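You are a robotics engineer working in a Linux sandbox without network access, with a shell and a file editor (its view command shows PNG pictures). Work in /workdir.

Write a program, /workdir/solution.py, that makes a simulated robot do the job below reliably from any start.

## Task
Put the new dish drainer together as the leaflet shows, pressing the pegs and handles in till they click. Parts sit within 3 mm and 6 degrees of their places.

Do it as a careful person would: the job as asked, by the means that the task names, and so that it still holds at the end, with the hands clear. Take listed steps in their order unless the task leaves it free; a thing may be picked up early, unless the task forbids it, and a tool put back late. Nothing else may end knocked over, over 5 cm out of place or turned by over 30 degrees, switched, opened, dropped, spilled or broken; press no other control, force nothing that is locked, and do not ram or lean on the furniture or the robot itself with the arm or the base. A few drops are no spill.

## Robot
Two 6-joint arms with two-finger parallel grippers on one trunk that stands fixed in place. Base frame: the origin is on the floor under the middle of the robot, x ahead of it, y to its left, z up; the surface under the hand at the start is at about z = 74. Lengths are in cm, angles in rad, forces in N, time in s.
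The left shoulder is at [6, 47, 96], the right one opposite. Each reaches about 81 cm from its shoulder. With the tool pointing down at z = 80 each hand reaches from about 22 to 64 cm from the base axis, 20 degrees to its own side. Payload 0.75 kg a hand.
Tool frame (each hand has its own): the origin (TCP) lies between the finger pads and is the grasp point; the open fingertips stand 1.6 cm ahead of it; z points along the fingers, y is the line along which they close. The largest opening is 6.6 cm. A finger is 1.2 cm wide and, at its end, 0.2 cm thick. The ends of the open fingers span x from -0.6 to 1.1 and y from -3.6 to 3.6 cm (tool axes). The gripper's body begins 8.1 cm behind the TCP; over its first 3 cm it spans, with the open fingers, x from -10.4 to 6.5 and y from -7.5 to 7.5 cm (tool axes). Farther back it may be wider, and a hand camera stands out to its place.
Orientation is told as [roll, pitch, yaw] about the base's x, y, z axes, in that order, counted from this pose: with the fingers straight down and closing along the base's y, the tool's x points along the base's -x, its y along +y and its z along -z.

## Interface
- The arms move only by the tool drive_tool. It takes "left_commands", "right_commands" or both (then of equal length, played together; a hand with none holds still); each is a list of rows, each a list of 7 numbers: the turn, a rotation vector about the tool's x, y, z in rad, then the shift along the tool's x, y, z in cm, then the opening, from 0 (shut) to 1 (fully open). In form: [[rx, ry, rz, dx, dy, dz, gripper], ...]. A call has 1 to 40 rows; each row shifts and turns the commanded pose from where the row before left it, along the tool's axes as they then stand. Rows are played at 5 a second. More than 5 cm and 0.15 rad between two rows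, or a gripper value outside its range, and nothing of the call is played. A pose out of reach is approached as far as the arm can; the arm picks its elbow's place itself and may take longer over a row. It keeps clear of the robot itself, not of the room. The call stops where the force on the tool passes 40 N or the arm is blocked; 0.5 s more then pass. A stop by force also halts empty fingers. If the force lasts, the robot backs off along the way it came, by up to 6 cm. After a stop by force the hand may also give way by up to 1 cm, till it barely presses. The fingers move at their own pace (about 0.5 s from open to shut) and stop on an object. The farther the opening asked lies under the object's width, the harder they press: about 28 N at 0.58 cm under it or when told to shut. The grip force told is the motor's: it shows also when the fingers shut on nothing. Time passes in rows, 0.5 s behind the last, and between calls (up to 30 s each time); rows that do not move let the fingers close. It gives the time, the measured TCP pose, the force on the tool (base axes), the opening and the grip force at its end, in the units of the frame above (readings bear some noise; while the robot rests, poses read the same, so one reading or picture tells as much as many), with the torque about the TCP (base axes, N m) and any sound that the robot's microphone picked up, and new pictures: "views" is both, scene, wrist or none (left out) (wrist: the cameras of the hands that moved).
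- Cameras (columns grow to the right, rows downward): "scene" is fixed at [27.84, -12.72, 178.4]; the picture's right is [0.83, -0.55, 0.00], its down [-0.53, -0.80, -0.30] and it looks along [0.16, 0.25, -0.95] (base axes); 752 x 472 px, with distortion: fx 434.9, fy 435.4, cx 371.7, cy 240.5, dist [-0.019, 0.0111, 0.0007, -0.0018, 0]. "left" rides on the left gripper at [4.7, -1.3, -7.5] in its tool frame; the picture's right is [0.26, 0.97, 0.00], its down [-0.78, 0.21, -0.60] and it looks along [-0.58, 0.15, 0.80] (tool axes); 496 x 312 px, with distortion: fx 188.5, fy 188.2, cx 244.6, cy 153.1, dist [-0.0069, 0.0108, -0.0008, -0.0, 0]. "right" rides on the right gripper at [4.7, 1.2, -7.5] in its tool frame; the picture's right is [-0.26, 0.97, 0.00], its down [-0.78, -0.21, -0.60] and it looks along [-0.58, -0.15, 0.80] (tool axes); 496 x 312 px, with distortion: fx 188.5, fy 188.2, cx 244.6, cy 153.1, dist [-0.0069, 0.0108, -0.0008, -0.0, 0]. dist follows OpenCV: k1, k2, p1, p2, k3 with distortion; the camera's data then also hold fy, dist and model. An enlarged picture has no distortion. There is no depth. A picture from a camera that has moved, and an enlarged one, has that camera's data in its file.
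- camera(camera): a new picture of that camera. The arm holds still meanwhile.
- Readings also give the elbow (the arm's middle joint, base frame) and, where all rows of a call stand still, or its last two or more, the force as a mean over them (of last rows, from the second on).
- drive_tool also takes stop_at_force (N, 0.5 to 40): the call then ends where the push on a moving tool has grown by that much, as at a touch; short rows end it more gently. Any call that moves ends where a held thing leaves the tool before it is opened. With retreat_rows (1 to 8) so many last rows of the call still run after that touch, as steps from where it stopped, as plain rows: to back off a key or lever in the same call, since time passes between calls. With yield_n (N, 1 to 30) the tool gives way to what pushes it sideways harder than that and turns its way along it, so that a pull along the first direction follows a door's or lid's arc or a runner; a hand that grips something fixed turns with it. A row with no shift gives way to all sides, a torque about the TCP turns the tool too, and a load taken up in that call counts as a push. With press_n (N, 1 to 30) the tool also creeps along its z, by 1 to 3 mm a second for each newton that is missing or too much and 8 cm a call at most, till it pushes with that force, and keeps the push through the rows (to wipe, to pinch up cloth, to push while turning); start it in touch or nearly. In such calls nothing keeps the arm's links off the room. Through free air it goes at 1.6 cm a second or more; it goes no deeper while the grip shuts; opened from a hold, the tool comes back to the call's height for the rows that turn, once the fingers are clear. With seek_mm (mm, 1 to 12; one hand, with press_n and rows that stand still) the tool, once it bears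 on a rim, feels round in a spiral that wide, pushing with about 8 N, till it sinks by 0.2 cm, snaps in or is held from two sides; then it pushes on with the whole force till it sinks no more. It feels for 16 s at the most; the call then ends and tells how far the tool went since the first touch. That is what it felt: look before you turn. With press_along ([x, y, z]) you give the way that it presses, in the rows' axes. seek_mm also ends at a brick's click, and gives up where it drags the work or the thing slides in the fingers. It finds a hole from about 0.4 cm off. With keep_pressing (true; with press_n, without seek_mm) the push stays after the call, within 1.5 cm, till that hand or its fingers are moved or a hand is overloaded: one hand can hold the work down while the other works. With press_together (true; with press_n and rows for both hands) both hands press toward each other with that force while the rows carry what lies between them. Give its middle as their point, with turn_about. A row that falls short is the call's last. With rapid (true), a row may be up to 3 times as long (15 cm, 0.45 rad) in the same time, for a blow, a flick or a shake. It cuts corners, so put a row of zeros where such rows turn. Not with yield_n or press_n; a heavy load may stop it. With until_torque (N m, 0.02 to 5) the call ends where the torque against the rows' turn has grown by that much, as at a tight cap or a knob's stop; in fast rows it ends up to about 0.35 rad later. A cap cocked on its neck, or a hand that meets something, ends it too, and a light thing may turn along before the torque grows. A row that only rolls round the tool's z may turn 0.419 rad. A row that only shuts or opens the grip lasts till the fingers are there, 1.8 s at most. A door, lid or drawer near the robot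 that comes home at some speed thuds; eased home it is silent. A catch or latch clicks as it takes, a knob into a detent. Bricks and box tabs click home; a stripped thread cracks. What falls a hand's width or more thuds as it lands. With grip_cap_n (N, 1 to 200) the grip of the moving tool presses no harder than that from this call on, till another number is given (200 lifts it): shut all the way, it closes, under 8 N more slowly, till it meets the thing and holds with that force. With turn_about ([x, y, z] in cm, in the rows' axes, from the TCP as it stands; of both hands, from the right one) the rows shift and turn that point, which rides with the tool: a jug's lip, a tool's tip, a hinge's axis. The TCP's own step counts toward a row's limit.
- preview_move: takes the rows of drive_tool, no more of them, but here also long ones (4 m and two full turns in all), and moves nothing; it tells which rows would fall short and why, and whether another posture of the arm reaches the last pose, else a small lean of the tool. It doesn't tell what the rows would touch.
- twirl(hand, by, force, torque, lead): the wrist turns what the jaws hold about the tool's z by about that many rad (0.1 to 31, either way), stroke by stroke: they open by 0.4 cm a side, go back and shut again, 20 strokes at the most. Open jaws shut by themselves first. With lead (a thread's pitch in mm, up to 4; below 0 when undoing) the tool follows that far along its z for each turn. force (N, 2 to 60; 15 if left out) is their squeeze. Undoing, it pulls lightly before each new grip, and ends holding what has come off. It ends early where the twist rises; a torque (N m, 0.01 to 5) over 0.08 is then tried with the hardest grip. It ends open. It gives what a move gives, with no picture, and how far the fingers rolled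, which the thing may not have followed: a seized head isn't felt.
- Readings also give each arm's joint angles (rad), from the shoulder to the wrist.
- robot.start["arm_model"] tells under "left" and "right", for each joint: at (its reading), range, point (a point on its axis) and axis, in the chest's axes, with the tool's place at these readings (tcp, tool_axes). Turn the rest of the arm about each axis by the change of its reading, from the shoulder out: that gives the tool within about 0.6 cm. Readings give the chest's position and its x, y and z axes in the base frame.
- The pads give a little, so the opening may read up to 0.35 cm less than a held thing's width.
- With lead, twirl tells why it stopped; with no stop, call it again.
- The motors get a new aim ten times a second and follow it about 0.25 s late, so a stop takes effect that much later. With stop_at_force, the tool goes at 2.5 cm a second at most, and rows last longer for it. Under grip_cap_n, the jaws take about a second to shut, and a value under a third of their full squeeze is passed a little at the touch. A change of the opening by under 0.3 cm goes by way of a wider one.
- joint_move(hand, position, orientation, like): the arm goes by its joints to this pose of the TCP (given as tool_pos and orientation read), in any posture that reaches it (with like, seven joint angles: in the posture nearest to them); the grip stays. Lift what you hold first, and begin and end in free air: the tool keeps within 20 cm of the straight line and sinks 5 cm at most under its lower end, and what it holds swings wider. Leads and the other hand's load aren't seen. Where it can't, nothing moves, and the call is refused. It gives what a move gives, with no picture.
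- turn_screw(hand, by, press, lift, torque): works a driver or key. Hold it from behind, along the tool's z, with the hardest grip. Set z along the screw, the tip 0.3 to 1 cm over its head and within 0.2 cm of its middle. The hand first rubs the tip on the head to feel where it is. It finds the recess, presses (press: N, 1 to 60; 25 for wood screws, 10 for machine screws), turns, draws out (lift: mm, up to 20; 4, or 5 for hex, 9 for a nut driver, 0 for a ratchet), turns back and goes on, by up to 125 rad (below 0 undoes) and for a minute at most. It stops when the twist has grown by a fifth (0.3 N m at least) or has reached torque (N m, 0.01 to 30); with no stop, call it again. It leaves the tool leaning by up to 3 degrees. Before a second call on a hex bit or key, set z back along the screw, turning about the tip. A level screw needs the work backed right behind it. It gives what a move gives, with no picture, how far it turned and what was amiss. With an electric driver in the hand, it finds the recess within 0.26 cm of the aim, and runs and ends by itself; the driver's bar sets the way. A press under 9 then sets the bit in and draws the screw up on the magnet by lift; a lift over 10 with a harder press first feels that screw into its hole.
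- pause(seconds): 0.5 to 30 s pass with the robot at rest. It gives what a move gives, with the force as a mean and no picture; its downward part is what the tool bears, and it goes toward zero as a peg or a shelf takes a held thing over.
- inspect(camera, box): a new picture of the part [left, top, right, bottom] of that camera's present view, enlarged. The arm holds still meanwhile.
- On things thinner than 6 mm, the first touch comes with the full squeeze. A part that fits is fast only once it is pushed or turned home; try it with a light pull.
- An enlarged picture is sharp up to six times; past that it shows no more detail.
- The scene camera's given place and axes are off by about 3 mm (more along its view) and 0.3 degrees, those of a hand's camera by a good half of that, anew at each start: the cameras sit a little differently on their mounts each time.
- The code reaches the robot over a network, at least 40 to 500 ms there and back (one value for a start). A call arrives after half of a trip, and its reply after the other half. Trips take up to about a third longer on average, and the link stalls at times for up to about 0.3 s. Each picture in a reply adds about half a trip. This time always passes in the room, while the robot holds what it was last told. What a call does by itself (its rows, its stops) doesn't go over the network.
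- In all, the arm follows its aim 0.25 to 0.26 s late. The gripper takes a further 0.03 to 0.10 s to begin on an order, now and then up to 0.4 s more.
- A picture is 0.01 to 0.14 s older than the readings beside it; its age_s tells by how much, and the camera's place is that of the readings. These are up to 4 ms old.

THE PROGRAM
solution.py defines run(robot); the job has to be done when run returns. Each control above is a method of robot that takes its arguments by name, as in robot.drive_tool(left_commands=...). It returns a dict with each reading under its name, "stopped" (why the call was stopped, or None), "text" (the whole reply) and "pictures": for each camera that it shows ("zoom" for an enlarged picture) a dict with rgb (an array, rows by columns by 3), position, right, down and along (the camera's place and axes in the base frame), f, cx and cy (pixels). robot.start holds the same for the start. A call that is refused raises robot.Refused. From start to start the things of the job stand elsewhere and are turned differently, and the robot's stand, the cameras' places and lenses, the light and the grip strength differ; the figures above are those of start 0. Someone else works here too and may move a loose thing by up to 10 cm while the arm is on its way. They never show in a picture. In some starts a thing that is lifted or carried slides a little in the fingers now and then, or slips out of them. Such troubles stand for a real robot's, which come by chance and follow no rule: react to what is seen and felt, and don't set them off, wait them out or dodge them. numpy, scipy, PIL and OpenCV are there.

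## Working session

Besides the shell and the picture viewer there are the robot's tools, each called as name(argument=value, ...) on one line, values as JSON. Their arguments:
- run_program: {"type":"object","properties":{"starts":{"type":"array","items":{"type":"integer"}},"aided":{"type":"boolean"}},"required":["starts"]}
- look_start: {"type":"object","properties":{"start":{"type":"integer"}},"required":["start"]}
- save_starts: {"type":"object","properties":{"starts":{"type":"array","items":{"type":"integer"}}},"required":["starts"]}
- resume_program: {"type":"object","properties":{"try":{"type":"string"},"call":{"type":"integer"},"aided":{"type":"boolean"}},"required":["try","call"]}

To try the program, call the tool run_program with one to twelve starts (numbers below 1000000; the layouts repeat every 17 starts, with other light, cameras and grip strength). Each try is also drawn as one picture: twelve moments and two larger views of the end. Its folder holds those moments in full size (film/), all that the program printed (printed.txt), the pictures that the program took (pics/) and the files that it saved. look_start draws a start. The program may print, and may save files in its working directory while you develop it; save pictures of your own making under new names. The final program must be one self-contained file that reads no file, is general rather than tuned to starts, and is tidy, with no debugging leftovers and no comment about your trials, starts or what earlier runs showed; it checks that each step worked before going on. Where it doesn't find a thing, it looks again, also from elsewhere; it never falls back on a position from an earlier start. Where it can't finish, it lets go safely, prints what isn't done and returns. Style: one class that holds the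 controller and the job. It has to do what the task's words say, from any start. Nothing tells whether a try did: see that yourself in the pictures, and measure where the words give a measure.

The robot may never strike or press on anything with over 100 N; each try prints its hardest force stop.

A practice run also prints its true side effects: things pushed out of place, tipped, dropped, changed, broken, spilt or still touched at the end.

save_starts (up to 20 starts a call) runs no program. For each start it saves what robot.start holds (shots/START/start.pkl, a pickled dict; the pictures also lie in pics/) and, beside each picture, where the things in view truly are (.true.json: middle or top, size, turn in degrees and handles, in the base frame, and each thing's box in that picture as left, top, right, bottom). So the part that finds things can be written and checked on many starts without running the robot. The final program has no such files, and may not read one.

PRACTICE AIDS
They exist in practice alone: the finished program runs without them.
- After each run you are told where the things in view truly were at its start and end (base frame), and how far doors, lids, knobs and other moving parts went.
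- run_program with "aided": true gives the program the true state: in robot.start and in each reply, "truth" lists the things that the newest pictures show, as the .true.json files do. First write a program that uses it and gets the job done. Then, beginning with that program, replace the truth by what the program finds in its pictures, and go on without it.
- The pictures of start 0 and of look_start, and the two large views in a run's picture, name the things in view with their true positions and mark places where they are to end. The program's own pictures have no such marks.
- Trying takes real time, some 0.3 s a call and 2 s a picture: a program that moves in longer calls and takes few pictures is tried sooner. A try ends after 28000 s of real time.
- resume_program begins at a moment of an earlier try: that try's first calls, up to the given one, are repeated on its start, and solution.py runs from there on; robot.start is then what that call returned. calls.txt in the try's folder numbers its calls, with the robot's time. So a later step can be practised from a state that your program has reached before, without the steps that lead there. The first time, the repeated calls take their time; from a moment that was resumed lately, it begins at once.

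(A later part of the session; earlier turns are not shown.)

```bash
cd /workdir; cat dev/f_job.py
```

```text
# ---------------------------------------------------------------- the job

WRIST_BOX = [90, 0, 406, 199]
# The empty hand comes over a thing with its TCP at this height.
HOVER_Z = TABLE_Z + 14.2
# A leaning hand stands back by this much times its lean to have the socket in view from high up.
STAND_BACK = 14.0
# From these places, on its own side, a hand looks for what the scene camera does not show.
LOOKOUTS = [(24, 44), (24, 16), (40, 30)]
# How far a view may correct the hand's pose (shift, turn): after a long way, after a short one, and to rule out a near miss.
ROUGHLY_KNOWN = [1.0, 1.0, 0.15, 0.05, 0.05, 0.06]
NEARLY_KNOWN = [0.08, 0.08, 0.04, 0.004, 0.004, 0.006]
FAIRLY_KNOWN = [0.25, 0.25, 0.25, 0.012, 0.012, 0.02]
# The ways in which a held part may lie (along it, across it, up): how far it may be off, and the steps to try.
GRIPPED = [0.12, 0.12, 0.1, 0.03, 0.015, 0.015], np.zeros((1, 6))
SLIDING = [0.01, 0.12, 0.5, 0.04, 0.004, 0.008], grid([0], [0], np.arange(-1.9, 0.5, 0.1), span(0.06, 0.03), [0], [0])
SWINGING = [0.01, 0.12, 0.03, 0.06, 0.12, 0.008], grid([0], [0], [0], span(0.12, 0.03), span(0.24, 0.02), [0])
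# The same for a part that has been let go in its socket.
LEANING = [0.1, 0.1, 0.1, 0.06, 0.06, 0.03], grid([0], [0], [0], span(0.08, 0.02), span(0.08, 0.02), [0])
RAISED = [0.5, 0.5, 0.6, 0.08, 0.08, 0.03], grid(span(0.4, 0.4), [0], [0.3, 0.6, 1.2], span(0.12, 0.06), span(0.12, 0.06), [0])
# Where a part's foot is slid over the rim of its socket: first across the part, then round a spiral.
SEARCH = [(0, 0), (0, 0.22), (0, -0.22)] + [((0.22 + 0.018 * k) * math.sin(k), -(0.22 + 0.018 * k) * math.cos(k)) for k in range(1, 16)]
# How many of these points are tried. A handle would swing in the fingers, so it is lifted and set down anew instead.
FEELS = dict(tall=3, low=3, cup=len(SEARCH), handle=1, peg=len(SEARCH))
# Where there is no other room to turn the base, it may push a tray this far from where that first stood.
NUDGE = 2.4
# So often a part that stands askew is taken hold of again.
REPAIRS = 4
NAMES = dict(tall="tall hoop", low="low hoop", cup="cup", handle="handle", peg="peg")
CLICKING, ARCHES = ("handle", "peg"), ("tall", "low", "handle")


class DrainerJob:
    """Puts the drainer together. A step that does not work out raises RuntimeError."""

    def __init__(self, robot):
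        self.robot, self.state = robot, robot.start
        self.arms = {}
        for hand in SHOULDER:
            read = self.read(hand)
            mount = inverse(read) @ make_view(robot.start["pictures"][hand]).T
            self.arms[hand] = SimpleNamespace(aim=read, opening=FULL_OPENING, sag=np.zeros(6), skew=np.zeros(6), parked=False, told_mount=mount, mount=mount)
        self.dishes, self.tray_homes, self.edge, self.open_ground, self.bare_table = {}, {}, None, None, None
        # A part's host is a dish, a hand or None for the table; "at" is its pose there.
        starts = [(kind, tray, flat(x, y, FLOOR_Z)) for tray in HOLDERS for kind, x, y in HOLDERS[tray]] + [("cup", None, None)] * 2
        self.parts = [SimpleNamespace(kind=kind, host=host, at=at, seat=None, clicked=False, sure=False, repairs=0,
                                      tried={hand: np.zeros(len(GRASPS[kind][1])) for hand in SHOULDER}) for kind, host, at in starts]
        self.troubles = self.drags = 0

    @property
    def filled(self):
        return [part.seat for part in self.parts if part.host == "base"]

    # ------------------------------------------------------------ moving

    def read(self, hand):
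        return tool_pose(self.state[hand + "_tool_pos"], self.state[hand + "_orientation"])

    def skewed(self, hand, T, sign=1):
        """From poses as the motors read them to the true ones, or back."""
        turn = flat(0, 0, 0, bearing(hand, T.reshape(-1, 4, 4).mean(0)))[:3, :3]
        return moved(T, sign * (self.arms[hand].skew.reshape(2, 3) @ turn.T).ravel())

    def tool(self, hand):
        return self.skewed(hand, self.read(hand))

    def effort(self, hand, tools, lift, margin=0.0):
        """What it costs the arm to come down to these poses from so high above them."""
        reads = self.skewed(hand, tools, -1)
        costs, near = strain(hand, lifted(reads, lift), margin), reads[..., 0, 3] < 31
        costs[near] += 50 * (body_gap(reads[near]) < 0)
        return costs

    def listen(self, reply):
        """Keeps track of the catches, which snap as they take and pop as they let go. A sound is put down to the part nearest to a hand."""
        for sound in re.findall("snap|click|pop", reply["text"]):
            parts = [p for p in self.parts if p.kind in CLICKING and p.host in ("base", *SHOULDER) and p.clicked == (sound == "pop")]
            if parts:
                part = min(parts, key=lambda p: min(math.dist(self.place_of(p)[:2, 3], self.tool(hand)[:2, 3]) for hand in SHOULDER))
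                part.clicked, part.sure = not part.clicked, False
        self.note("", reply=reply)
        return reply

    def drive(self, hand, aims):
        """Plays the aims with the hand's present opening."""
        arm = self.arms[hand]
        aims = [pose_of(hand, joints_of(hand, T)) for T in aims]
        rows = rows_through([arm.aim, *aims], arm.opening)
        for first in range(0, len(rows), 40):
            self.state = self.listen(self.robot.drive_tool(**{hand + "_commands": rows[first:first + 40]}, views="none"))
            if self.state["stopped"]:
                arm.aim = self.read(hand)
                raise RuntimeError(f"the {hand} arm was stopped: {self.state['stopped']}")
            if "out of reach" in self.state["text"]:
                arm.aim = self.resting_aim(hand)
                raise RuntimeError(f"the {hand} arm fell short")
        arm.aim = aims[-1]

    def track(self, hand, targets, pace, load=0.0):
        """Aims that take the tool on straight lines through true poses, leading each joint by its play, and the last joint angles."""
        arm = self.arms[hand]
        corners = [self.read(hand)] + [self.skewed(hand, T, -1) for T in targets]
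        q, side, aims = joints_of(hand, corners[0]), np.zeros(6), []
        for A, B in zip(corners, corners[1:]):
            for T in line(hand, A, B, pace):
                goal = joints_of(hand, T)
                turning = np.abs(goal - q) > 0.0008
                side, q = np.where(turning, np.sign(goal - q), side), np.where(turning, goal, q)
                aims.append(pose_of(hand, goal - arm.sag + load + play(goal) * side))
        return aims, goal

    def go(self, hand, *targets, pace=3.5, learn=0.0):
        """Through the poses. After a way through free air, this share of what is missing is put down to the joints' sag."""
        arm = self.arms[hand]
        aims, goal = self.track(hand, targets, pace)
        self.drive(hand, aims + aims[-1:] * 2 + [pose_of(hand, goal - arm.sag)])
        arm.sag += learn * np.clip(joints_of(hand, self.read(hand)) - goal, -0.02, 0.02)

    def settle(self, hand, target, point=(0, 0, 0), within=0.2):
        """Brings this point of the tool right over its place. Each joint comes from the side that a way down would take."""
        arm = self.arms[hand]
        for gain in (0.8, 0.5, 0.4, 0.3):
            aims, goal = self.track(hand, [target], 1.2)
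            lead = play(goal) * np.where(joints_of(hand, lifted(pose_of(hand, goal), -1)) - goal > -0.0008, 1, -1)
            back, forth, middle = (pose_of(hand, goal - arm.sag + share * lead) for share in (-1.1, 1, 0))
            self.drive(hand, aims[:-1] + [back] * 3 + [forth] * 3 + [middle])
            arm.sag += gain * np.clip(joints_of(hand, self.read(hand)) - goal, -0.02, 0.02)
            miss = carry(self.tool(hand), point) - carry(target, point)
            self.note("settle", miss)
            if math.hypot(*miss[:2]) < within and abs(miss[2]) < 0.3:
                break

    def bear(self, hand, force, over):
        """Slides the tool, level, to over that pose while it bears down with this force; tells how far it sank."""
        height = self.tool(hand)[2, 3]
        target = lifted(over, height - over[2, 3])
        q = joints_of(hand, self.skewed(hand, target, -1))
        torque = joint_rates(hand, q)[2] * -force / 100
        slide, _ = self.track(hand, [target], 0.15, torque / STIFFNESS)
        down = pose_of(hand, q - self.arms[hand].sag + play(q) * np.clip(torque / 0.2, -1, 1) + torque / STIFFNESS)
        self.drive(hand, slide + slide[-1:] + [down] * 3)
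        return height - self.tool(hand)[2, 3]

    def resting_aim(self, hand):
        return pose_of(hand, joints_of(hand, self.read(hand)) - self.arms[hand].sag)

    def relax(self, hand):
        self.drive(hand, [self.resting_aim(hand)] * 3)

    def set_opening(self, hand, opening):
        self.arms[hand].opening = opening
        self.drive(hand, [self.arms[hand].aim] * 3)
        return self.state[hand + "_opening"]

    def rise(self, hand):
        """Straight up till the hand and what it holds are over everything, gently at first."""
        T, part = self.tool(hand), self.held(hand)
        way = TABLE_Z + FLOOR_Z + CARRY - self.place_of(part)[2, 3] if part else HOVER_Z - T[2, 3]
        if way > 0.5:
            first, _ = self.track(hand, [lifted(T, min(way, 2.4))], 0.6)
            rest, goal = self.track(hand, [lifted(T, way)], 1.6)
            self.drive(hand, first + rest[1:] + rest[-1:] + [pose_of(hand, goal - self.arms[hand].sag)])

    def gate(self, hand, x, y, z):
        """A pose on the hand's own side, with the wrist unturned."""
        place = x, math.copysign(y, SHOULDER[hand][1]), z
        return tool_pose(place, (0, 0, bearing(hand, pose(place))))

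    def park(self, hand):
        """Takes the hand out of the scene camera's view and the other hand's way."""
        if not self.arms[hand].parked:
            self.rise(hand)
            self.go(hand, lifted(self.tool(hand), 1.5), self.gate(hand, 27, 26, 103), self.gate(hand, 12, 19, 102), self.gate(hand, -2, 21, 100))
            self.arms[hand].parked = True

    def travel(self, hand, T):
        """Over everything to a pose that is itself high enough."""
        arm = self.arms[hand]
        for other in SHOULDER.keys() - {hand}:
            self.park(other)
        self.rise(hand)
        gates = [self.gate(hand, 12, 19, 102), self.gate(hand, 27, 26, 103)] if arm.parked else [lifted(self.tool(hand), 1.5)]
        arm.parked = False
        self.go(hand, *gates, lifted(T, 2.0), T, learn=0.7)

    # ------------------------------------------------------------ seeing

    def held(self, hand):
        return next((part for part in self.parts if part.host == hand), None)

    def place_of(self, part):
        if part.host in SHOULDER:
            return self.tool(part.host) @ part.at
        return self.dishes[part.host] @ part.at if part.host else part.at

    def standing(self, *but):
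        """The parts (kind, pose) that stand on the table or in a dish."""
        return [(p.kind, self.place_of(p)) for p in self.parts if p.host not in SHOULDER and p.at is not None and not any(p is q for q in but)]

    def group(self, host):
        return [(host, self.dishes[host], -1)] + [(p.kind, self.place_of(p), 1.15) for p in self.parts if p.host == host]

    def look(self, camera, box=None):
        rows, columns, _ = self.robot.start["pictures"][camera]["rgb"].shape
        box = np.clip(box or [0, 0, columns, rows], 0, [columns, rows] * 2).astype(int).tolist()
        return make_view(self.listen(self.robot.inspect(camera=camera, box=box))["pictures"]["zoom"])

    def scene_zoom(self, point, half):
        whole = make_view(self.robot.start["pictures"]["scene"])
        middle, depth = project(whole, point)
        return self.look("scene", [*(middle - half * whole.f / depth), *(middle + half * whole.f / depth)])

    def scene_view(self):
        view = self.look("scene")
        for hand in SHOULDER:
            hide_arm(view, hand, self.read(hand), self.state[hand + "_elbow"])
        return view

    def find_mount(self, hand):
        """Finds where the hand's camera truly sits from where it sees the open fingers."""
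        arm, view = self.arms[hand], self.look(hand)
        view.T = arm.told_mount
        steps = grid(span(0.5, 0.1), span(0.5, 0.1), span(0.7, 0.1), [0], [0], [0])
        E, score = register(view, [("fingers", np.eye(4), -9)], (), pose(view.T[:3, 3]), [0.2, 0.2, 0.3, 0.003, 0.003, 0.003], steps, 2)
        self.note("mount", hand, score, E[:3, 3])
        if score > 0.55:
            arm.mount = inverse(E) @ view.T

    def wrist_view(self, hand, box=WRIST_BOX):
        """A view of the hand's camera, in which a held part has been located."""
        arm, part, opening = self.arms[hand], self.held(hand), self.state[hand + "_opening"]
        view = self.look(hand, box)
        view.read = view.T @ inverse(arm.told_mount)
        view.tool = self.skewed(hand, view.read)
        view.T = view.tool @ arm.mount
        if part:
            self.check_grip(hand)
            view.fingers = arm.mount, opening
            self.locate_held(view, part)
            view.fingers = None
            view.hidden |= grown(silhouette(view, part.kind, view.tool @ part.at), 2)
        hide_fingers(view, view.tool, opening)
        return view

    def table_views(self, missing):
        """Views of the table: first with the arms aside, then with each free hand held high, set right by the dishes that are not missing."""
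        for hand in SHOULDER:
            self.park(hand)
        yield self.scene_view()
        for hand, (x, y) in [(hand, spot) for spot in LOOKOUTS for hand in ("right", "left") if not self.held(hand)]:
            self.travel(hand, flat(x, math.copysign(y, SHOULDER[hand][1]), 101) @ TOOL_DOWN)
            yield self.scene_view()
            view = self.wrist_view(hand, None)
            things = [thing for name in self.dishes if name not in missing for thing in self.group(name)]
            if things:
                self.orient(hand, view, things, True)
            yield view

    def survey(self):
        """Finds the base, the trays, the loose cups and the free ground."""
        dishes, cups, scene = ["base", *HOLDERS], [part for part in self.parts if not part.host], None
        for view in self.table_views(dishes):
            masks = colours(view)
            scene = scene or (view, masks)
            self.edge = self.edge or table_edge(view, masks)
            for name in list(dishes):
                contents = [(p.kind, p.at) for p in self.parts if p.host == name]
                T, score = find_dish(view, masks, name, contents, [self.dishes[name]] if name in self.dishes else [], self.edge)
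                self.note("survey", name, score, T[:2, 3], math.degrees(yaw_of(T)))
                if score > 0.36:
                    self.dishes[name] = T
                if score > 0.36 or not (contents or name == "base"):
                    dishes.remove(name)
< truncated lines 276-545 >
...3], place[2, 3], yaw_of(T)))

    def let_go(self, hand, part, host, at):
        self.relax(hand)
        self.set_opening(hand, self.gape(part, host))
        part.host, part.at = host, at
        self.rise(hand)

    def sits(self, hand, part):
        """Looks whether the part that was let go stands in its socket as it should; if not, notes how it stands."""
        place, T = self.dishes["base"] @ part.goal, self.tool(hand)
        self.go(hand, lifted(T, 0, -STAND_BACK * T[:2, 2]), pace=1.6, learn=0.5)
        view, things, top = self.sight(hand, self.group("base")), [(part.kind, place, 1.15)], place @ pose(GRIP[part.kind][0] * UP)
        E, score = register(view, things, (), place, LEANING[0], steps_in(place, LEANING[1]))
        raised, raised_score = register(view, things, (), top, RAISED[0], steps_in(place, RAISED[1]))
        found = (raised if raised_score > score + 0.15 else E) @ place
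        self.note("CHECK", part.kind, score, step_between(np.eye(4), inverse(place) @ found), raised_score, self.truth(part, place), view=view)
        part.sure = (max(score, raised_score) > 0.3 and found[2, 3] - place[2, 3] < 0.35 and tilt_of(found) < (0.05 if part.kind == "peg" else 0.07)
                     and (part.clicked or part.kind not in CLICKING))
        part.at = part.goal if part.sure else inverse(self.dishes["base"]) @ found
        return part.sure

    def grasp_costs(self, hand, part, tools, opening):
        return self.effort(hand, tools, CARRY) + crowding(tools, opening, balls_of(self.standing(part)))

    def choose(self, part, places):
        """The cheapest way to take the part to the place given for each hand: its cost, the hand, the grasp and its style."""
        (poses, styles), options = GRASPS[part.kind], []
        for hand, place in places.items():
            picks = self.grasp_costs(hand, part, self.place_of(part) @ poses, GRIP[part.kind][2])
            totals = styles + part.tried[hand] + picks.min(1) + self.grasp_costs(hand, part, place @ poses, GRIP[part.kind][3]).min(1)
            style = np.argmin(totals)
            options.append((totals[style], hand, poses[style, np.argmin(picks[style])], style))
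        return min(options, key=lambda option: option[0])

    def best_turn(self, hand, part, place):
        """The cost of bringing the held part to the place, and the turn of the place that suits the hand best."""
        places = place @ SYMMETRIES[part.kind]
        costs = self.grasp_costs(hand, part, places @ inverse(part.at), GRIP[part.kind][3])
        return costs.min(), places[np.argmin(costs)]

    def fit(self, seat, part):
        """Fetches this part, or any of the right kind, and seats it."""
        places = dict.fromkeys(SHOULDER, self.dishes["base"] @ seat_pose(seat))
        parts = [part] if part else [p for p in self.parts if p.kind == seat[0] and p.host != "base"]
        cost, hand, G, style, part = min([(*self.choose(p, places), p) for p in parts], key=lambda option: option[0])
        self.note("FIT", seat, hand, cost, tilt_of(G @ TOOL_DOWN))
        if cost > 12:
            raise RuntimeError(f"the {part.kind} cannot be taken to its seat")
        part.seat = seat
        part.tried[hand][style] += 0.7
        self.grasp(hand, part, G)
        self.deliver(hand, part)

    def deliver(self, hand, part):
        """Seats the held part. Where the seat is out of reach, or has failed twice, the part goes back."""
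        part.rounds += 1
        cost, place = self.best_turn(hand, part, self.dishes["base"] @ seat_pose(part.seat)) if part.seat else (NEVER, None)
        if cost > 14 or part.rounds > 2:
            self.put(hand, part, part.home[0], self.home_of(hand, part))
            return
        part.goal = inverse(self.dishes["base"]) @ place
        self.put(hand, part, "base", place)
        self.troubles = self.drags = 0
        self.confirm(part)

    def confirm(self, part):
        """Makes sure that a part on the base sits right. If not, it is pressed home where it stands, or by turns set in anew."""
        hand, place = part.hand, self.dishes["base"] @ part.goal
        if math.dist(self.tool(hand)[:2, 3], (place @ part.grasp)[:2, 3]) > 3:
            self.hover(hand, place @ part.grasp, self.group("base"))
        while not self.sits(hand, part) and part.repairs < REPAIRS:
            part.repairs += 1
            self.grasp(hand, part, part.grasp)
            high = self.offset(part, place)[2] > 0.35 and not part.clicked
            if (high and part.repairs % 2 == 0) or (not self.press_home(hand, part, "base", place) and high):
                self.insert(hand, part, "base", place)
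            self.let_go(hand, part, "base", part.goal)

    def home_of(self, hand, part):
        host, at = part.home
        return self.best_turn(hand, part, self.dishes[host] @ at if host else at)[1]

    def set_aside(self, cup, course):
        """Stands a cup on free ground, on the table or in the pegs' tray, out of the way of the drags to come."""
        drags, tray = [move for move in course if move.path], self.dishes["peg_tray"]
        rims = [gaps_to(self.dishes[name], (14.5, 11.5), 1.8) for name in HOLDERS]
        holders = [gaps_to(tray @ flat(x, y, 0), HOLDER[kind][:2], 0) for kind, x, y in HOLDERS["peg_tray"]]
        room = np.maximum(np.min([self.bare_table - 1.5, *rims], axis=0), np.min([-rims[1] - 0.3, self.bare_table, *holders], axis=0))
        for T in [self.dishes["base"]] + [T for move in drags for T in move.path]:
            room = np.minimum(room, gaps_to(T, (17, 11.5), 1.65) - 1.5 * (rims[1] > 0))
        cells = grid(MAP_X, MAP_Y)
        spots = [((T @ move.hold[0])[:2, 3], 9) for move in drags for T in move.path]
        for point, radius in spots + [(T[:2, 3], 5 if kind == "cup" else 2) for kind, T in self.standing(cup)]:
            room = np.minimum(room, np.linalg.norm(cells - point, axis=1).reshape(room.shape) - radius)
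        options = []
        for hand in SHOULDER:
            far = np.linalg.norm(cells - SHOULDER[hand][:2], axis=1).reshape(room.shape)
            worth = np.minimum(room, 6.5) - 0.02 * np.abs(far - 38) - 9 * ((far > 60) | (far < 26) | (np.abs(MAP_Y) > 56))
            x, y, _ = peaks(worth[None], 1, 0)[0]
            place = flat(x, y, TABLE_Z + FLOOR_Z * (at_cells(rims[1], np.array([x, y])) < 0), yaw_of(tray))
            cost, _, G, _ = self.choose(cup, {hand: place})
            options.append((cost + 3 * max(0, 4.5 - worth.max()) ** 2, hand, G, place))
        cost, hand, G, place = min(options, key=lambda option: option[0])
        self.note("ASIDE", hand, cost, cup.at[:2, 3], place[:2, 3])
        if cost > 12:
            raise RuntimeError("there is no room to set a cup aside")
        cup.seat = None
        self.grasp(hand, cup, G)
        self.put(hand, cup, None, self.best_turn(hand, cup, place)[1])

    def drag(self, hand, hold, path):
        """Slides the base along the path."""
        G, width, _ = hold
        arm = self.arms[hand]
        self.come_over(hand, self.dishes["base"] @ G, self.group("base"), width + 1.35, 3.6)
        self.settle(hand, lifted(self.dishes["base"] @ G, 2.4), within=0.25)
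        self.settle(hand, self.dishes["base"] @ G)
        try:
            found = self.set_opening(hand, 0)
            self.note("hold", found, width, self.state[hand + "_grip_force"])
            if abs(found - width) > 0.45:
                raise RuntimeError("the fingers missed the base")
            tools = [lifted(T @ G, 0.1) for T in path[1:]]
            self.go(hand, *tools, pace=0.9)
            for _ in range(2):
                miss = step_between(self.tool(hand), tools[-1]) * [1, 1, 0, 0, 0, 1]
                self.note("dragged", miss, self.state[hand + "_opening"], self.truth(None, None))
                if not 0.6 < math.hypot(*miss[:2]) + 15 * abs(miss[5]) < 4:
                    break
                self.drive(hand, [moved(arm.aim, miss * k / 3) for k in (1, 2, 3, 3, 3)])
        finally:
            self.relax(hand)
            T = self.tool(hand) @ inverse(G)
            self.dishes["base"] = flat(*T[:2, 3], TABLE_Z, yaw_of(T))
            self.set_opening(hand, width + 1.0)
            self.rise(hand)

    # ------------------------------------------------------------ planning

    def plan(self):
        """The drags of the base and the seatings that finish the job, in the leaflet's order."""
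        loose, trays = [p for p in self.parts if p.host != "base"], [self.dishes[tray] for tray in HOLDERS]
        cups = [p for p in loose if p.kind == "cup"]
        gaps = np.min([self.open_ground] + [gaps_to(T, (14.5, 11.5), 1.8) for T in trays], axis=0)
        bounds = np.min([self.open_ground + 0.6] + [gaps_to(T, (14.5, 11.5), 1.8) + NUDGE for T in self.tray_homes.values()], axis=0)
        near_cups = np.min([np.full(gaps.shape, 99.0)] + [gaps_to(cup.at, (2.6, 2.6), 0.6) for cup in cups], axis=0)
        lattice = base_lattice(self.dishes["base"], trays, gaps, bounds, near_cups, self.edge)
        heights = height_map(balls_of([(p.kind, self.place_of(p)) for p in loose if p.host]), trays)
        margins, reaches = np.where(np.arange(len(lattice.poses)) == lattice.here, 0, 0.7), {}

        def reach(hand, seat):
            if (hand, seat) not in reaches:
                places = lattice.poses @ seat_pose(seat)
                near = (np.linalg.norm(places[:, :2, 3] - SHOULDER[hand][:2], axis=1) < 73) & (places[:, 0, 3] > self.edge + 0.5)
                bases, tools = lattice.poses[near], seat_pose(seat) @ GRASPS[seat[0]][0]
                costs = self.effort(hand, bases[:, None, None] @ tools, CARRY, margins[near, None, None]) if near.any() else np.zeros((0, *tools.shape[:2]))
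                for k in np.ndindex(tools.shape[:2]):
                    able = costs[(..., *k)] < 6
                    costs[(able, *k)] += 3 * bumps(bases[able], tools[k], GRIP[seat[0]][3], heights)
                reaches[hand, seat] = near, costs
            return reaches[hand, seat]

        def seating(seat, part, done):
            kind, costs = seat[0], np.full(len(lattice.poses), NEVER)
            poses, styles = GRASPS[kind]
            crowd = crowding(seat_pose(seat) @ poses, GRIP[kind][3], balls_of([(other[0], seat_pose(other)) for other in done]))
            sources = np.array([self.place_of(p) for p in ([part] if part else loose) if p.kind == kind])
            for hand in SHOULDER:
                picks = styles + self.effort(hand, sources[:, None, None] @ poses, CARRY).min(2).mean(0)
                if picks.min() < 8:
                    near, puts = reach(hand, seat)
                    costs[near] = np.minimum(costs[near], (puts + crowd + picks[:, None]).min((1, 2)))
            return np.where(costs < 10, costs, NEVER) + lattice.unease

        steps = []
        for kind in dict.fromkeys(seat[0] for seat in SEATS if seat not in self.filled):
            seats = [seat for seat in SEATS if seat[0] == kind and seat not in self.filled]
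            parts = [cups, cups[::-1]] if kind == "cup" else [[None] * len(seats)]
            steps.append([list(zip(order, those)) for order in (seats, seats[::-1]) for those in parts])
        course, total = cheapest_course(lattice, hold_graph(lattice, heights, self.effort), steps, self.filled, seating, 1.5 * self.drags)
        self.note("PLAN", total, len(lattice.poses), *[(m.hand, m.hold[0][:2, 3], m.hold[2], m.path[-1][:2, 3], math.degrees(yaw_of(m.path[-1]))) if m.path else m.seat[0] + str(SEATS.index(m.seat)) for m in course])
        if not course:
            raise RuntimeError("no place for the base brings its seats within reach")
        return course

    def in_the_way(self, cup, move):
        balls = balls_of([(cup.kind, cup.at)])
        return any(at_cells(gaps_to(T, (17, 11.5), 1.65), cup.at[:2, 3]) < 4.6 or clearance(T @ move.hold[0], FULL_OPENING, balls) < 1.2 for T in move.path)

    def follow(self, course):
        """Does the course up to and with its first drag."""
        for k, move in enumerate(course):
            if not move.path:
                self.fit(move.seat, move.part)
                if move.seat not in self.filled:
                    raise RuntimeError(f"the {move.seat[0]} had to go back")
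                continue
            for cup in [p for p in self.parts if not p.host]:
                if self.in_the_way(cup, move):
                    self.set_aside(cup, course[k:])
            self.drag(move.hand, move.hold, move.path)
            self.drags += 1
            return

    def advance(self):
        """Looks the table over and goes on with the job."""
        for hand in SHOULDER:
            self.leave_seated(hand)
        self.survey()
        loaded = [hand for hand in SHOULDER if self.held(hand)]
        for hand in loaded:
            self.check_grip(hand)
            self.deliver(hand, self.held(hand))
        for part in self.doubtful():
            part.repairs += 1
            self.confirm(part)
        if not loaded and len(self.filled) < len(SEATS):
            self.follow(self.plan())

    def doubtful(self):
        return [part for part in self.parts if part.host == "base" and not part.sure and part.repairs < REPAIRS]

    def leave_seated(self, hand):
        """Lets go of a part that stands in its socket, for a pull on it could lift the base."""
        part = self.held(hand)
        if part and part.goal is not None and self.stands_in(part, self.dishes["base"] @ part.goal):
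            self.let_go(hand, part, "base", part.goal)

    def withdraw(self, hand):
        """Stands what the hand still holds where it came from, and takes the hand clear."""
        self.leave_seated(hand)
        part = self.held(hand)
        if part:
            if tilt_of(part.at @ part.grasp) > 0.3:
                part.at = part.gripped = inverse(part.grasp)
            self.put(hand, part, None, self.home_of(hand, part))
        self.park(hand)

    def attempt(self, step, *arguments):
        """Tells whether the step worked out."""
        try:
            step(*arguments)
            return True
        except (RuntimeError, self.robot.Refused) as trouble:
            print(trouble)
            self.note("TROUBLE", str(trouble))
            self.troubles += 1
            return False

    def run(self):
        for hand in SHOULDER:
            self.attempt(self.find_mount, hand)
        while (len(self.filled) < len(SEATS) or self.doubtful()) and self.troubles < 6:
            self.attempt(self.advance)
        for hand in sorted(SHOULDER, key=lambda hand: not self.held(hand)):
            if not self.attempt(self.withdraw, hand):
                self.attempt(self.withdraw, hand)
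        undone = [f"a {NAMES[part.kind]} does not sit in its socket" for part in self.parts if not part.sure]
        print("Not done: " + "; ".join(undone) if undone else "The drainer is put together.")
        self.note("END", len(self.filled), self.verdict())


def run(robot):
    DrainerJob(robot).run()
```

```bash
cd /workdir; sed -n 272,548p dev/f_job.py
```

```text
                if score > 0.36:
                    self.dishes[name] = T
                if score > 0.36 or not (contents or name == "base"):
                    dishes.remove(name)
            if cups and not dishes:
                cups = self.find_cups(view, masks, cups, view is scene[0])
            self.note("view", view=view)
            if not cups and not dishes:
                break
        else:
            raise RuntimeError(f"not in sight: {', '.join(dishes + [cup.kind for cup in cups])}")
        for tray in HOLDERS:
            if tray not in self.tray_homes or math.dist(self.tray_homes[tray][:2, 3], self.dishes[tray][:2, 3]) > 2 * NUDGE:
                self.tray_homes[tray] = self.dishes[tray]
        self.open_ground, self.bare_table = ground(*scene, self.standing() + list(self.dishes.items()), self.edge)

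    def find_cups(self, view, masks, cups, zoom):
        """Gives these cups the places of the cups that the view shows; tells which are left over."""
        others, found = [(kind, T, -1) for kind, T in self.standing(*cups)], []
        for x, y in cup_guesses(view, masks):
            inside = [name for name, T in self.dishes.items() if (np.abs(carry(inverse(T), (x, y, 0))[:2]) < SHAPES[name].edges[:, :2].max(0) - 1.5).all()]
            if "base" not in inside and x > self.edge:
                fits = [fit_flat(view, "cup", [], flat(x, y, TABLE_Z + FLOOR_Z * bool(inside), yaw), others, 1.5, 0.2) for yaw in (0, 0.52, 1.05)]
                found.append(max(fits, key=lambda fit: fit[1]))
        cups = list(cups)
        for T, score in sorted(found, key=lambda fit: -fit[1]):
            if cups and score > 0.35 and all(math.dist(T[:2, 3], P[:2, 3]) > 5 for kind, P in self.standing(*cups) if kind == "cup"):
                cup = cups.pop(int(np.argmin([0 if cup.at is None else math.dist(cup.at[:2, 3], T[:2, 3]) for cup in cups])))
                cup.at = fit_flat(self.scene_zoom(T[:3, 3] + 5 * UP, 10), "cup", [], T, others, 0.6, 0.2, 4)[0] if zoom else T
                self.note("survey cup", score, cup.at[:3, 3], math.degrees(yaw_of(cup.at)))
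        return cups

    def locate_held(self, view, part):
        """Finds how the part lies in the fingers.

        The first view, taken before it is lifted, shows how it was gripped. From there it may slide
        down on its way; and once it has touched something, it may have swung about the pads.
        """
        P = view.tool @ (part.at if part.gripped is None else part.gripped)
        frame, along = view.tool @ pose(PINCH), unit(np.cross(view.tool[:3, 1], P[:3, 2]))
        frame[:3, :3] = np.column_stack([along, np.cross(P[:3, 2], along), P[:3, 2]])
        ways = [GRIPPED] if part.gripped is None else [SLIDING, SWINGING][: 1 + part.touched]
        things, fits = [(part.kind, P, TABLE_Z + MOUTH_Z - P[2, 3] - 0.3)], []
        for spread, steps in ways:
            steps = steps[steps[:, 2] > GRIP[part.kind][0] - TALL[part.kind] - 1]
            fits.append(register(view, things, (), frame, spread, steps_in(frame, steps), 3))
        self.note("held", *[x for E, score in fits for x in (score, step_between(np.eye(4), inverse(frame) @ E @ frame))])
        E, score = max(fits, key=lambda fit: fit[1])
        if score > 0.3:
            part.at = inverse(view.tool) @ E @ P
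        if part.gripped is None or part.touched:
            part.gripped = part.at

    def orient(self, hand, view, things, wide):
        """Finds how the hand truly stands from where its view shows these things; tells whether they were seen there."""
        told, best = (view.tool, view.T), -1
        turns = grid(span(0.14, 0.014), span(0.14, 0.014), span(0.12, 0.03))
        first = (ROUGHLY_KNOWN, np.hstack([np.cross(turns, view.tool[:3, 3] - view.T[:3, 3]), turns]), 4) if wide else (NEARLY_KNOWN,)
        for search in (first, (FAIRLY_KNOWN, np.random.default_rng(0).normal(size=(5000, 6)) * FAIRLY_KNOWN, 3)):
            E, score = register(view, things, (), pose(view.tool[:3, 3]), *search)
            if score > best + 0.05:
                view.tool, view.T, best = inverse(E) @ view.tool, inverse(E) @ view.T, score
            if best > 0.72:
                break
        skew = step_between(view.read, view.tool).reshape(2, 3) @ flat(0, 0, 0, bearing(hand, view.read))[:3, :3]
        self.note("hand", things[0][0], best, skew.ravel(), view=view)
        if best < (0.45 if wide and not self.troubles else 0.33) or np.linalg.norm(skew[0]) > 3.5 or np.linalg.norm(skew[1]) > 0.28:
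            view.tool, view.T = told
            return False
        self.arms[hand].skew = skew.ravel()
        return True

    def sight(self, hand, things, wide=False):
        """A view of the hand's camera, by which the hand has been set right against these things."""
        view = self.wrist_view(hand)
        if not self.orient(hand, view, things, wide):
            raise RuntimeError(f"the {things[0][0]} is not where it was")
        return view

    # ------------------------------------------------------------ handling

    def check_grip(self, hand):
        """A part that has left the fingers is looked for where it came from."""
        part = self.held(hand)
        if self.state[hand + "_opening"] < GRIP[part.kind][1] / 2:
            part.host, part.at = part.home
            raise RuntimeError(f"the {part.kind} has slipped out of the fingers")

    def hover(self, hand, T, things):
        """Brings the empty hand high over T and sets it right by the sight of these things; gives that pose."""
        high = lifted(T, HOVER_Z - T[2, 3])
        self.travel(hand, high)
        self.sight(hand, things, wide=True)
        return high

    def come_over(self, hand, T, things, opening, height):
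        """Brings the open hand to this height over T by the sight of these things; gives the last view."""
        self.rise(hand)
        self.arms[hand].opening = opening
        self.go(hand, self.hover(hand, T, things), lifted(T, height), pace=1.6, learn=0.5)
        return self.sight(hand, things)

    def gape(self, part, host):
        return GRIP[part.kind][3 if host == "base" else 2]

    def grasp(self, hand, part, G):
        """Shuts the hand on the part, with the tool at G in the part's frame."""
        kind, P, opening = part.kind, self.place_of(part), self.gape(part, part.host)
        clear = TALL[kind] - GRIP[kind][0] + 1.3
        view = self.come_over(hand, P @ G, self.group(part.host) if part.host else [(kind, P, 0.8)], opening, clear + 1.4)
        if part.host:
            E, score = register(view, [(kind, P, 1.15)], (), P, [0.1, 0.1, 0.02, 0.02, 0.02, 0.02])
            self.note("part", score, step_between(P, E @ P))
            if score < 0.3:
                raise RuntimeError(f"the {kind} is not where it should stand")
            P = E @ P
        self.settle(hand, lifted(P @ G, clear + 0.8), within=0.3)
        self.settle(hand, P @ G)
        at = inverse(self.tool(hand)) @ P
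        width = self.set_opening(hand, 0)
        self.note("grip", width, self.state[hand + "_grip_force"])
        if abs(width - GRIP[kind][1]) > 0.4:
            self.set_opening(hand, opening)
            raise RuntimeError(f"the fingers missed the {kind}")
        at[1, 3] -= carry(at, GRIP[kind][0] * UP)[1]
        if part.host != "base":
            part.home, part.hand, part.goal, part.rounds = (part.host, part.at), hand, None, 0
        part.host, part.at, part.grasp, part.gripped, part.touched = hand, at, G, None, False
        self.wrist_view(hand)

    def aim(self, part, place, height, aside=(0, 0)):
        """The tool's pose that holds the part so high over the place, and so far aside in the place's axes."""
        return place @ pose((*aside, height)) @ inverse(part.at)

    def offset(self, part, place):
        """How the part lies off the place, in the place's axes."""
        return step_between(np.eye(4), inverse(place) @ self.place_of(part))

    def seen_offset(self, hand, part, host, place):
        self.sight(hand, self.group(host))
        self.note("seen", self.offset(part, place), self.truth(part, place))
        return self.offset(part, place)

    def insert(self, hand, part, host, place):
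        """Brings the held part over the dish's socket at this place, and sets it in."""
        if np.linalg.norm(self.offset(part, place)[:3]) > 2:
            high = self.aim(part, place, CARRY)
            self.travel(hand, lifted(high, 0, -STAND_BACK * high[:2, 2]))
            self.sight(hand, self.group(host), wide=True)
            self.go(hand, self.aim(part, place, CARRY), self.aim(part, place, 3.0), pace=1.5, learn=0.5)
        for attempt in range(8 if FEELS[part.kind] == 1 else 4):
            if self.offset(part, place)[2] < 2:
                self.relax(hand)
                self.go(hand, lifted(self.tool(hand), 2.8 - self.offset(part, place)[2]), pace=0.5)
            middle = 0.6 * np.array(SEARCH[max(0, attempt - 1)]) if FEELS[part.kind] == 1 else np.array([0.2 * wrap(attempt, 3), 0])
            self.sight(hand, self.group(host))
            for _ in range(2):
                self.settle(hand, self.aim(part, place, 1.75, middle), part.at[:3, 3], 0.12)
                here = self.seen_offset(hand, part, host, place)
                if math.dist(here[:2], middle) < 0.15 and here[2] > 1.4:
                    break
            self.note("over", attempt, self.offset(part, place), self.truth(part, place))
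            if self.feel_in(hand, part, host, place, middle):
                self.note("RESULT", part.kind, attempt)
                return
        raise RuntimeError(f"the {part.kind} does not go in")

    def feel_in(self, hand, part, host, place, middle):
        """Lowers the part and slides it over the socket's rim till it sinks in; tells whether it then stands in the socket."""
        drift, level = np.zeros(2), None
        self.go(hand, self.aim(part, place, 0.8, middle), pace=0.3)
        part.touched = True
        self.note("down", self.offset(part, place), self.truth(part, place))
        for aside in middle + SEARCH[:FEELS[part.kind]]:
            for _ in range(3):
                sunk = self.bear(hand, 3, self.aim(part, place, 0, aside - drift))
                here = self.offset(part, place)
                self.note("touch", aside, here, self.truth(part, place))
                if sunk < 0.1 or here[2] < 0.7:
                    break
            if part.kind in ARCHES and not part.clicked:
                here = self.seen_offset(hand, part, host, place)
            if level is None:
                level = math.inf if part.kind in CLICKING else max(0.8, here[2] - 0.3)
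            if part.clicked or here[2] < level or self.one_end_in(part, here):
                if self.press_home(hand, part, host, place, aside):
                    return True
                here = self.offset(part, place)
                level = here[2] - 0.25
            if np.abs(here[3:5]).max() > 0.1 or math.hypot(*here[:2]) > 0.9:
                return False
            drift = np.clip(drift + 0.5 * (here[:2] - aside), -0.3, 0.3)
        return False

    def one_end_in(self, part, here):
        """Whether the bar of a part at this offset dips into the socket with one end, while the other lies on the socket's end."""
        return part.kind in ARCHES and 0.3 < here[2] < 1.1 and 0.04 < abs(here[4]) < 0.2 and here[0] * here[4] < 0

    def rock_in(self, hand, part, place, here):
        """Slides such a part till its low end meets the socket's wall and sets it level there; tells where it then lies."""
        side = np.sign(here[4])
        self.bear(hand, 2, lifted(self.tool(hand), 0, place[:2, 0] * (0.55 * side - here[0])))
        self.note("slid", self.offset(part, place), self.truth(part, place))
        self.go(hand, self.aim(part, place, 0.3, (0.45 * side, 0)), pace=0.25)
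        self.note("rocked", self.offset(part, place), self.truth(part, place))
        return 0.2 * side, 0

    def press_home(self, hand, part, host, place, aside=(0, 0)):
        """Presses the part down till it clicks or is seen on the socket's floor; tells whether it stands in the socket."""
        clicks, here = part.kind in CLICKING and host == "base", self.offset(part, place)
        part.touched = True
        for force in (6, 9, 12, 15, 18) if clicks else (4, 6, 8):
            if self.ease(hand, part, place):
                return True
            if self.one_end_in(part, here):
                aside = self.rock_in(hand, part, place, here)
            elif not clicks and here[2] > 0.2:
                self.go(hand, self.aim(part, place, max(-0.1, here[2] - 0.6), aside), pace=0.25)
            self.bear(hand, force, self.aim(part, place, 0, aside))
            self.note("push", force, self.offset(part, place), self.truth(part, place))
            if not part.clicked and (part.kind != "peg" or force > 9):
                here = self.seen_offset(hand, part, host, place)
                astray = here[2] > 0.9 or abs(here[3]) > 0.12 or math.hypot(*here[:2]) > 0.9
                if (not clicks and here[2] < 0.3) or (astray and not self.one_end_in(part, here)):
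                    break
        if clicks and not part.clicked and here[2] < 0.2:
            self.tug(hand, part, place)
        return self.ease(hand, part, place) or self.stands_in(part, place)

    def tug(self, hand, part, place):
        """Tries a part that has come down without a sound with a light pull: if its catch has taken, the base comes along."""
        part.clicked = True
        self.relax(hand)
        self.go(hand, lifted(self.tool(hand), 0.8), pace=0.2)
        steps = grid([0], [0], np.arange(0, 1, 0.1), [0], [0], [0])
        E, score = register(self.wrist_view(hand), self.group("base"), (), place, [0.2, 0.2, 1.0, 0.03, 0.03, 0.02], steps)
        self.note("TUG", part.kind, part.clicked, score, self.offset(part, place), self.offset(part, E @ place), self.truth(part, place))
        part.clicked = part.clicked and score > 0.4 and self.offset(part, E @ place)[2] < 0.3
        self.go(hand, self.aim(part, place, 0), pace=0.2)

    def stands_in(self, part, place):
        """Whether the part is so deep in the socket at this place that it would stand alone."""
        return part.clicked or (np.abs(self.offset(part, place)[:3]) < (1.5, 0.4, 0.75)).all()

    def ease(self, hand, part, place):
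        """Sets a part that has clicked upright under a light push; tells whether its catch holds."""
        for _ in range(2):
            if part.clicked:
                self.bear(hand, 3, self.aim(part, place, 0))
                self.note("eased", self.offset(part, place), self.truth(part, place))
        return part.clicked

    def stand(self, hand, part, place):
        """Lowers the held part till it stands at this place."""
        self.travel(hand, self.aim(part, place, CARRY + FLOOR_Z))
        self.wrist_view(hand)
        self.go(hand, self.aim(part, place, CARRY + FLOOR_Z), self.aim(part, place, 2.5), pace=1.5, learn=0.7)
        self.settle(hand, self.aim(part, place, 1.5), part.at[:3, 3], 0.4)
        self.go(hand, self.aim(part, place, 0.3), pace=0.4)
        for _ in range(8):
            if self.bear(hand, 4, self.aim(part, place, 0)) < 0.08:
                break
        self.relax(hand)
        self.note("stood", self.offset(part, place))

    def put(self, hand, part, host, place):
        """Puts the held part at this place, in a dish or on the table, and lets go of it."""
        if host:
            self.insert(hand, part, host, place)
            self.let_go(hand, part, host, inverse(self.dishes[host]) @ place)
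        else:
            self.stand(hand, part, place)
            T = self.place_of(part)
            self.let_go(hand, part, None, flat(*T[:2, 3], place[2, 3], yaw_of(T)))

    def let_go(self, hand, part, host, at):
        self.relax(hand)
```

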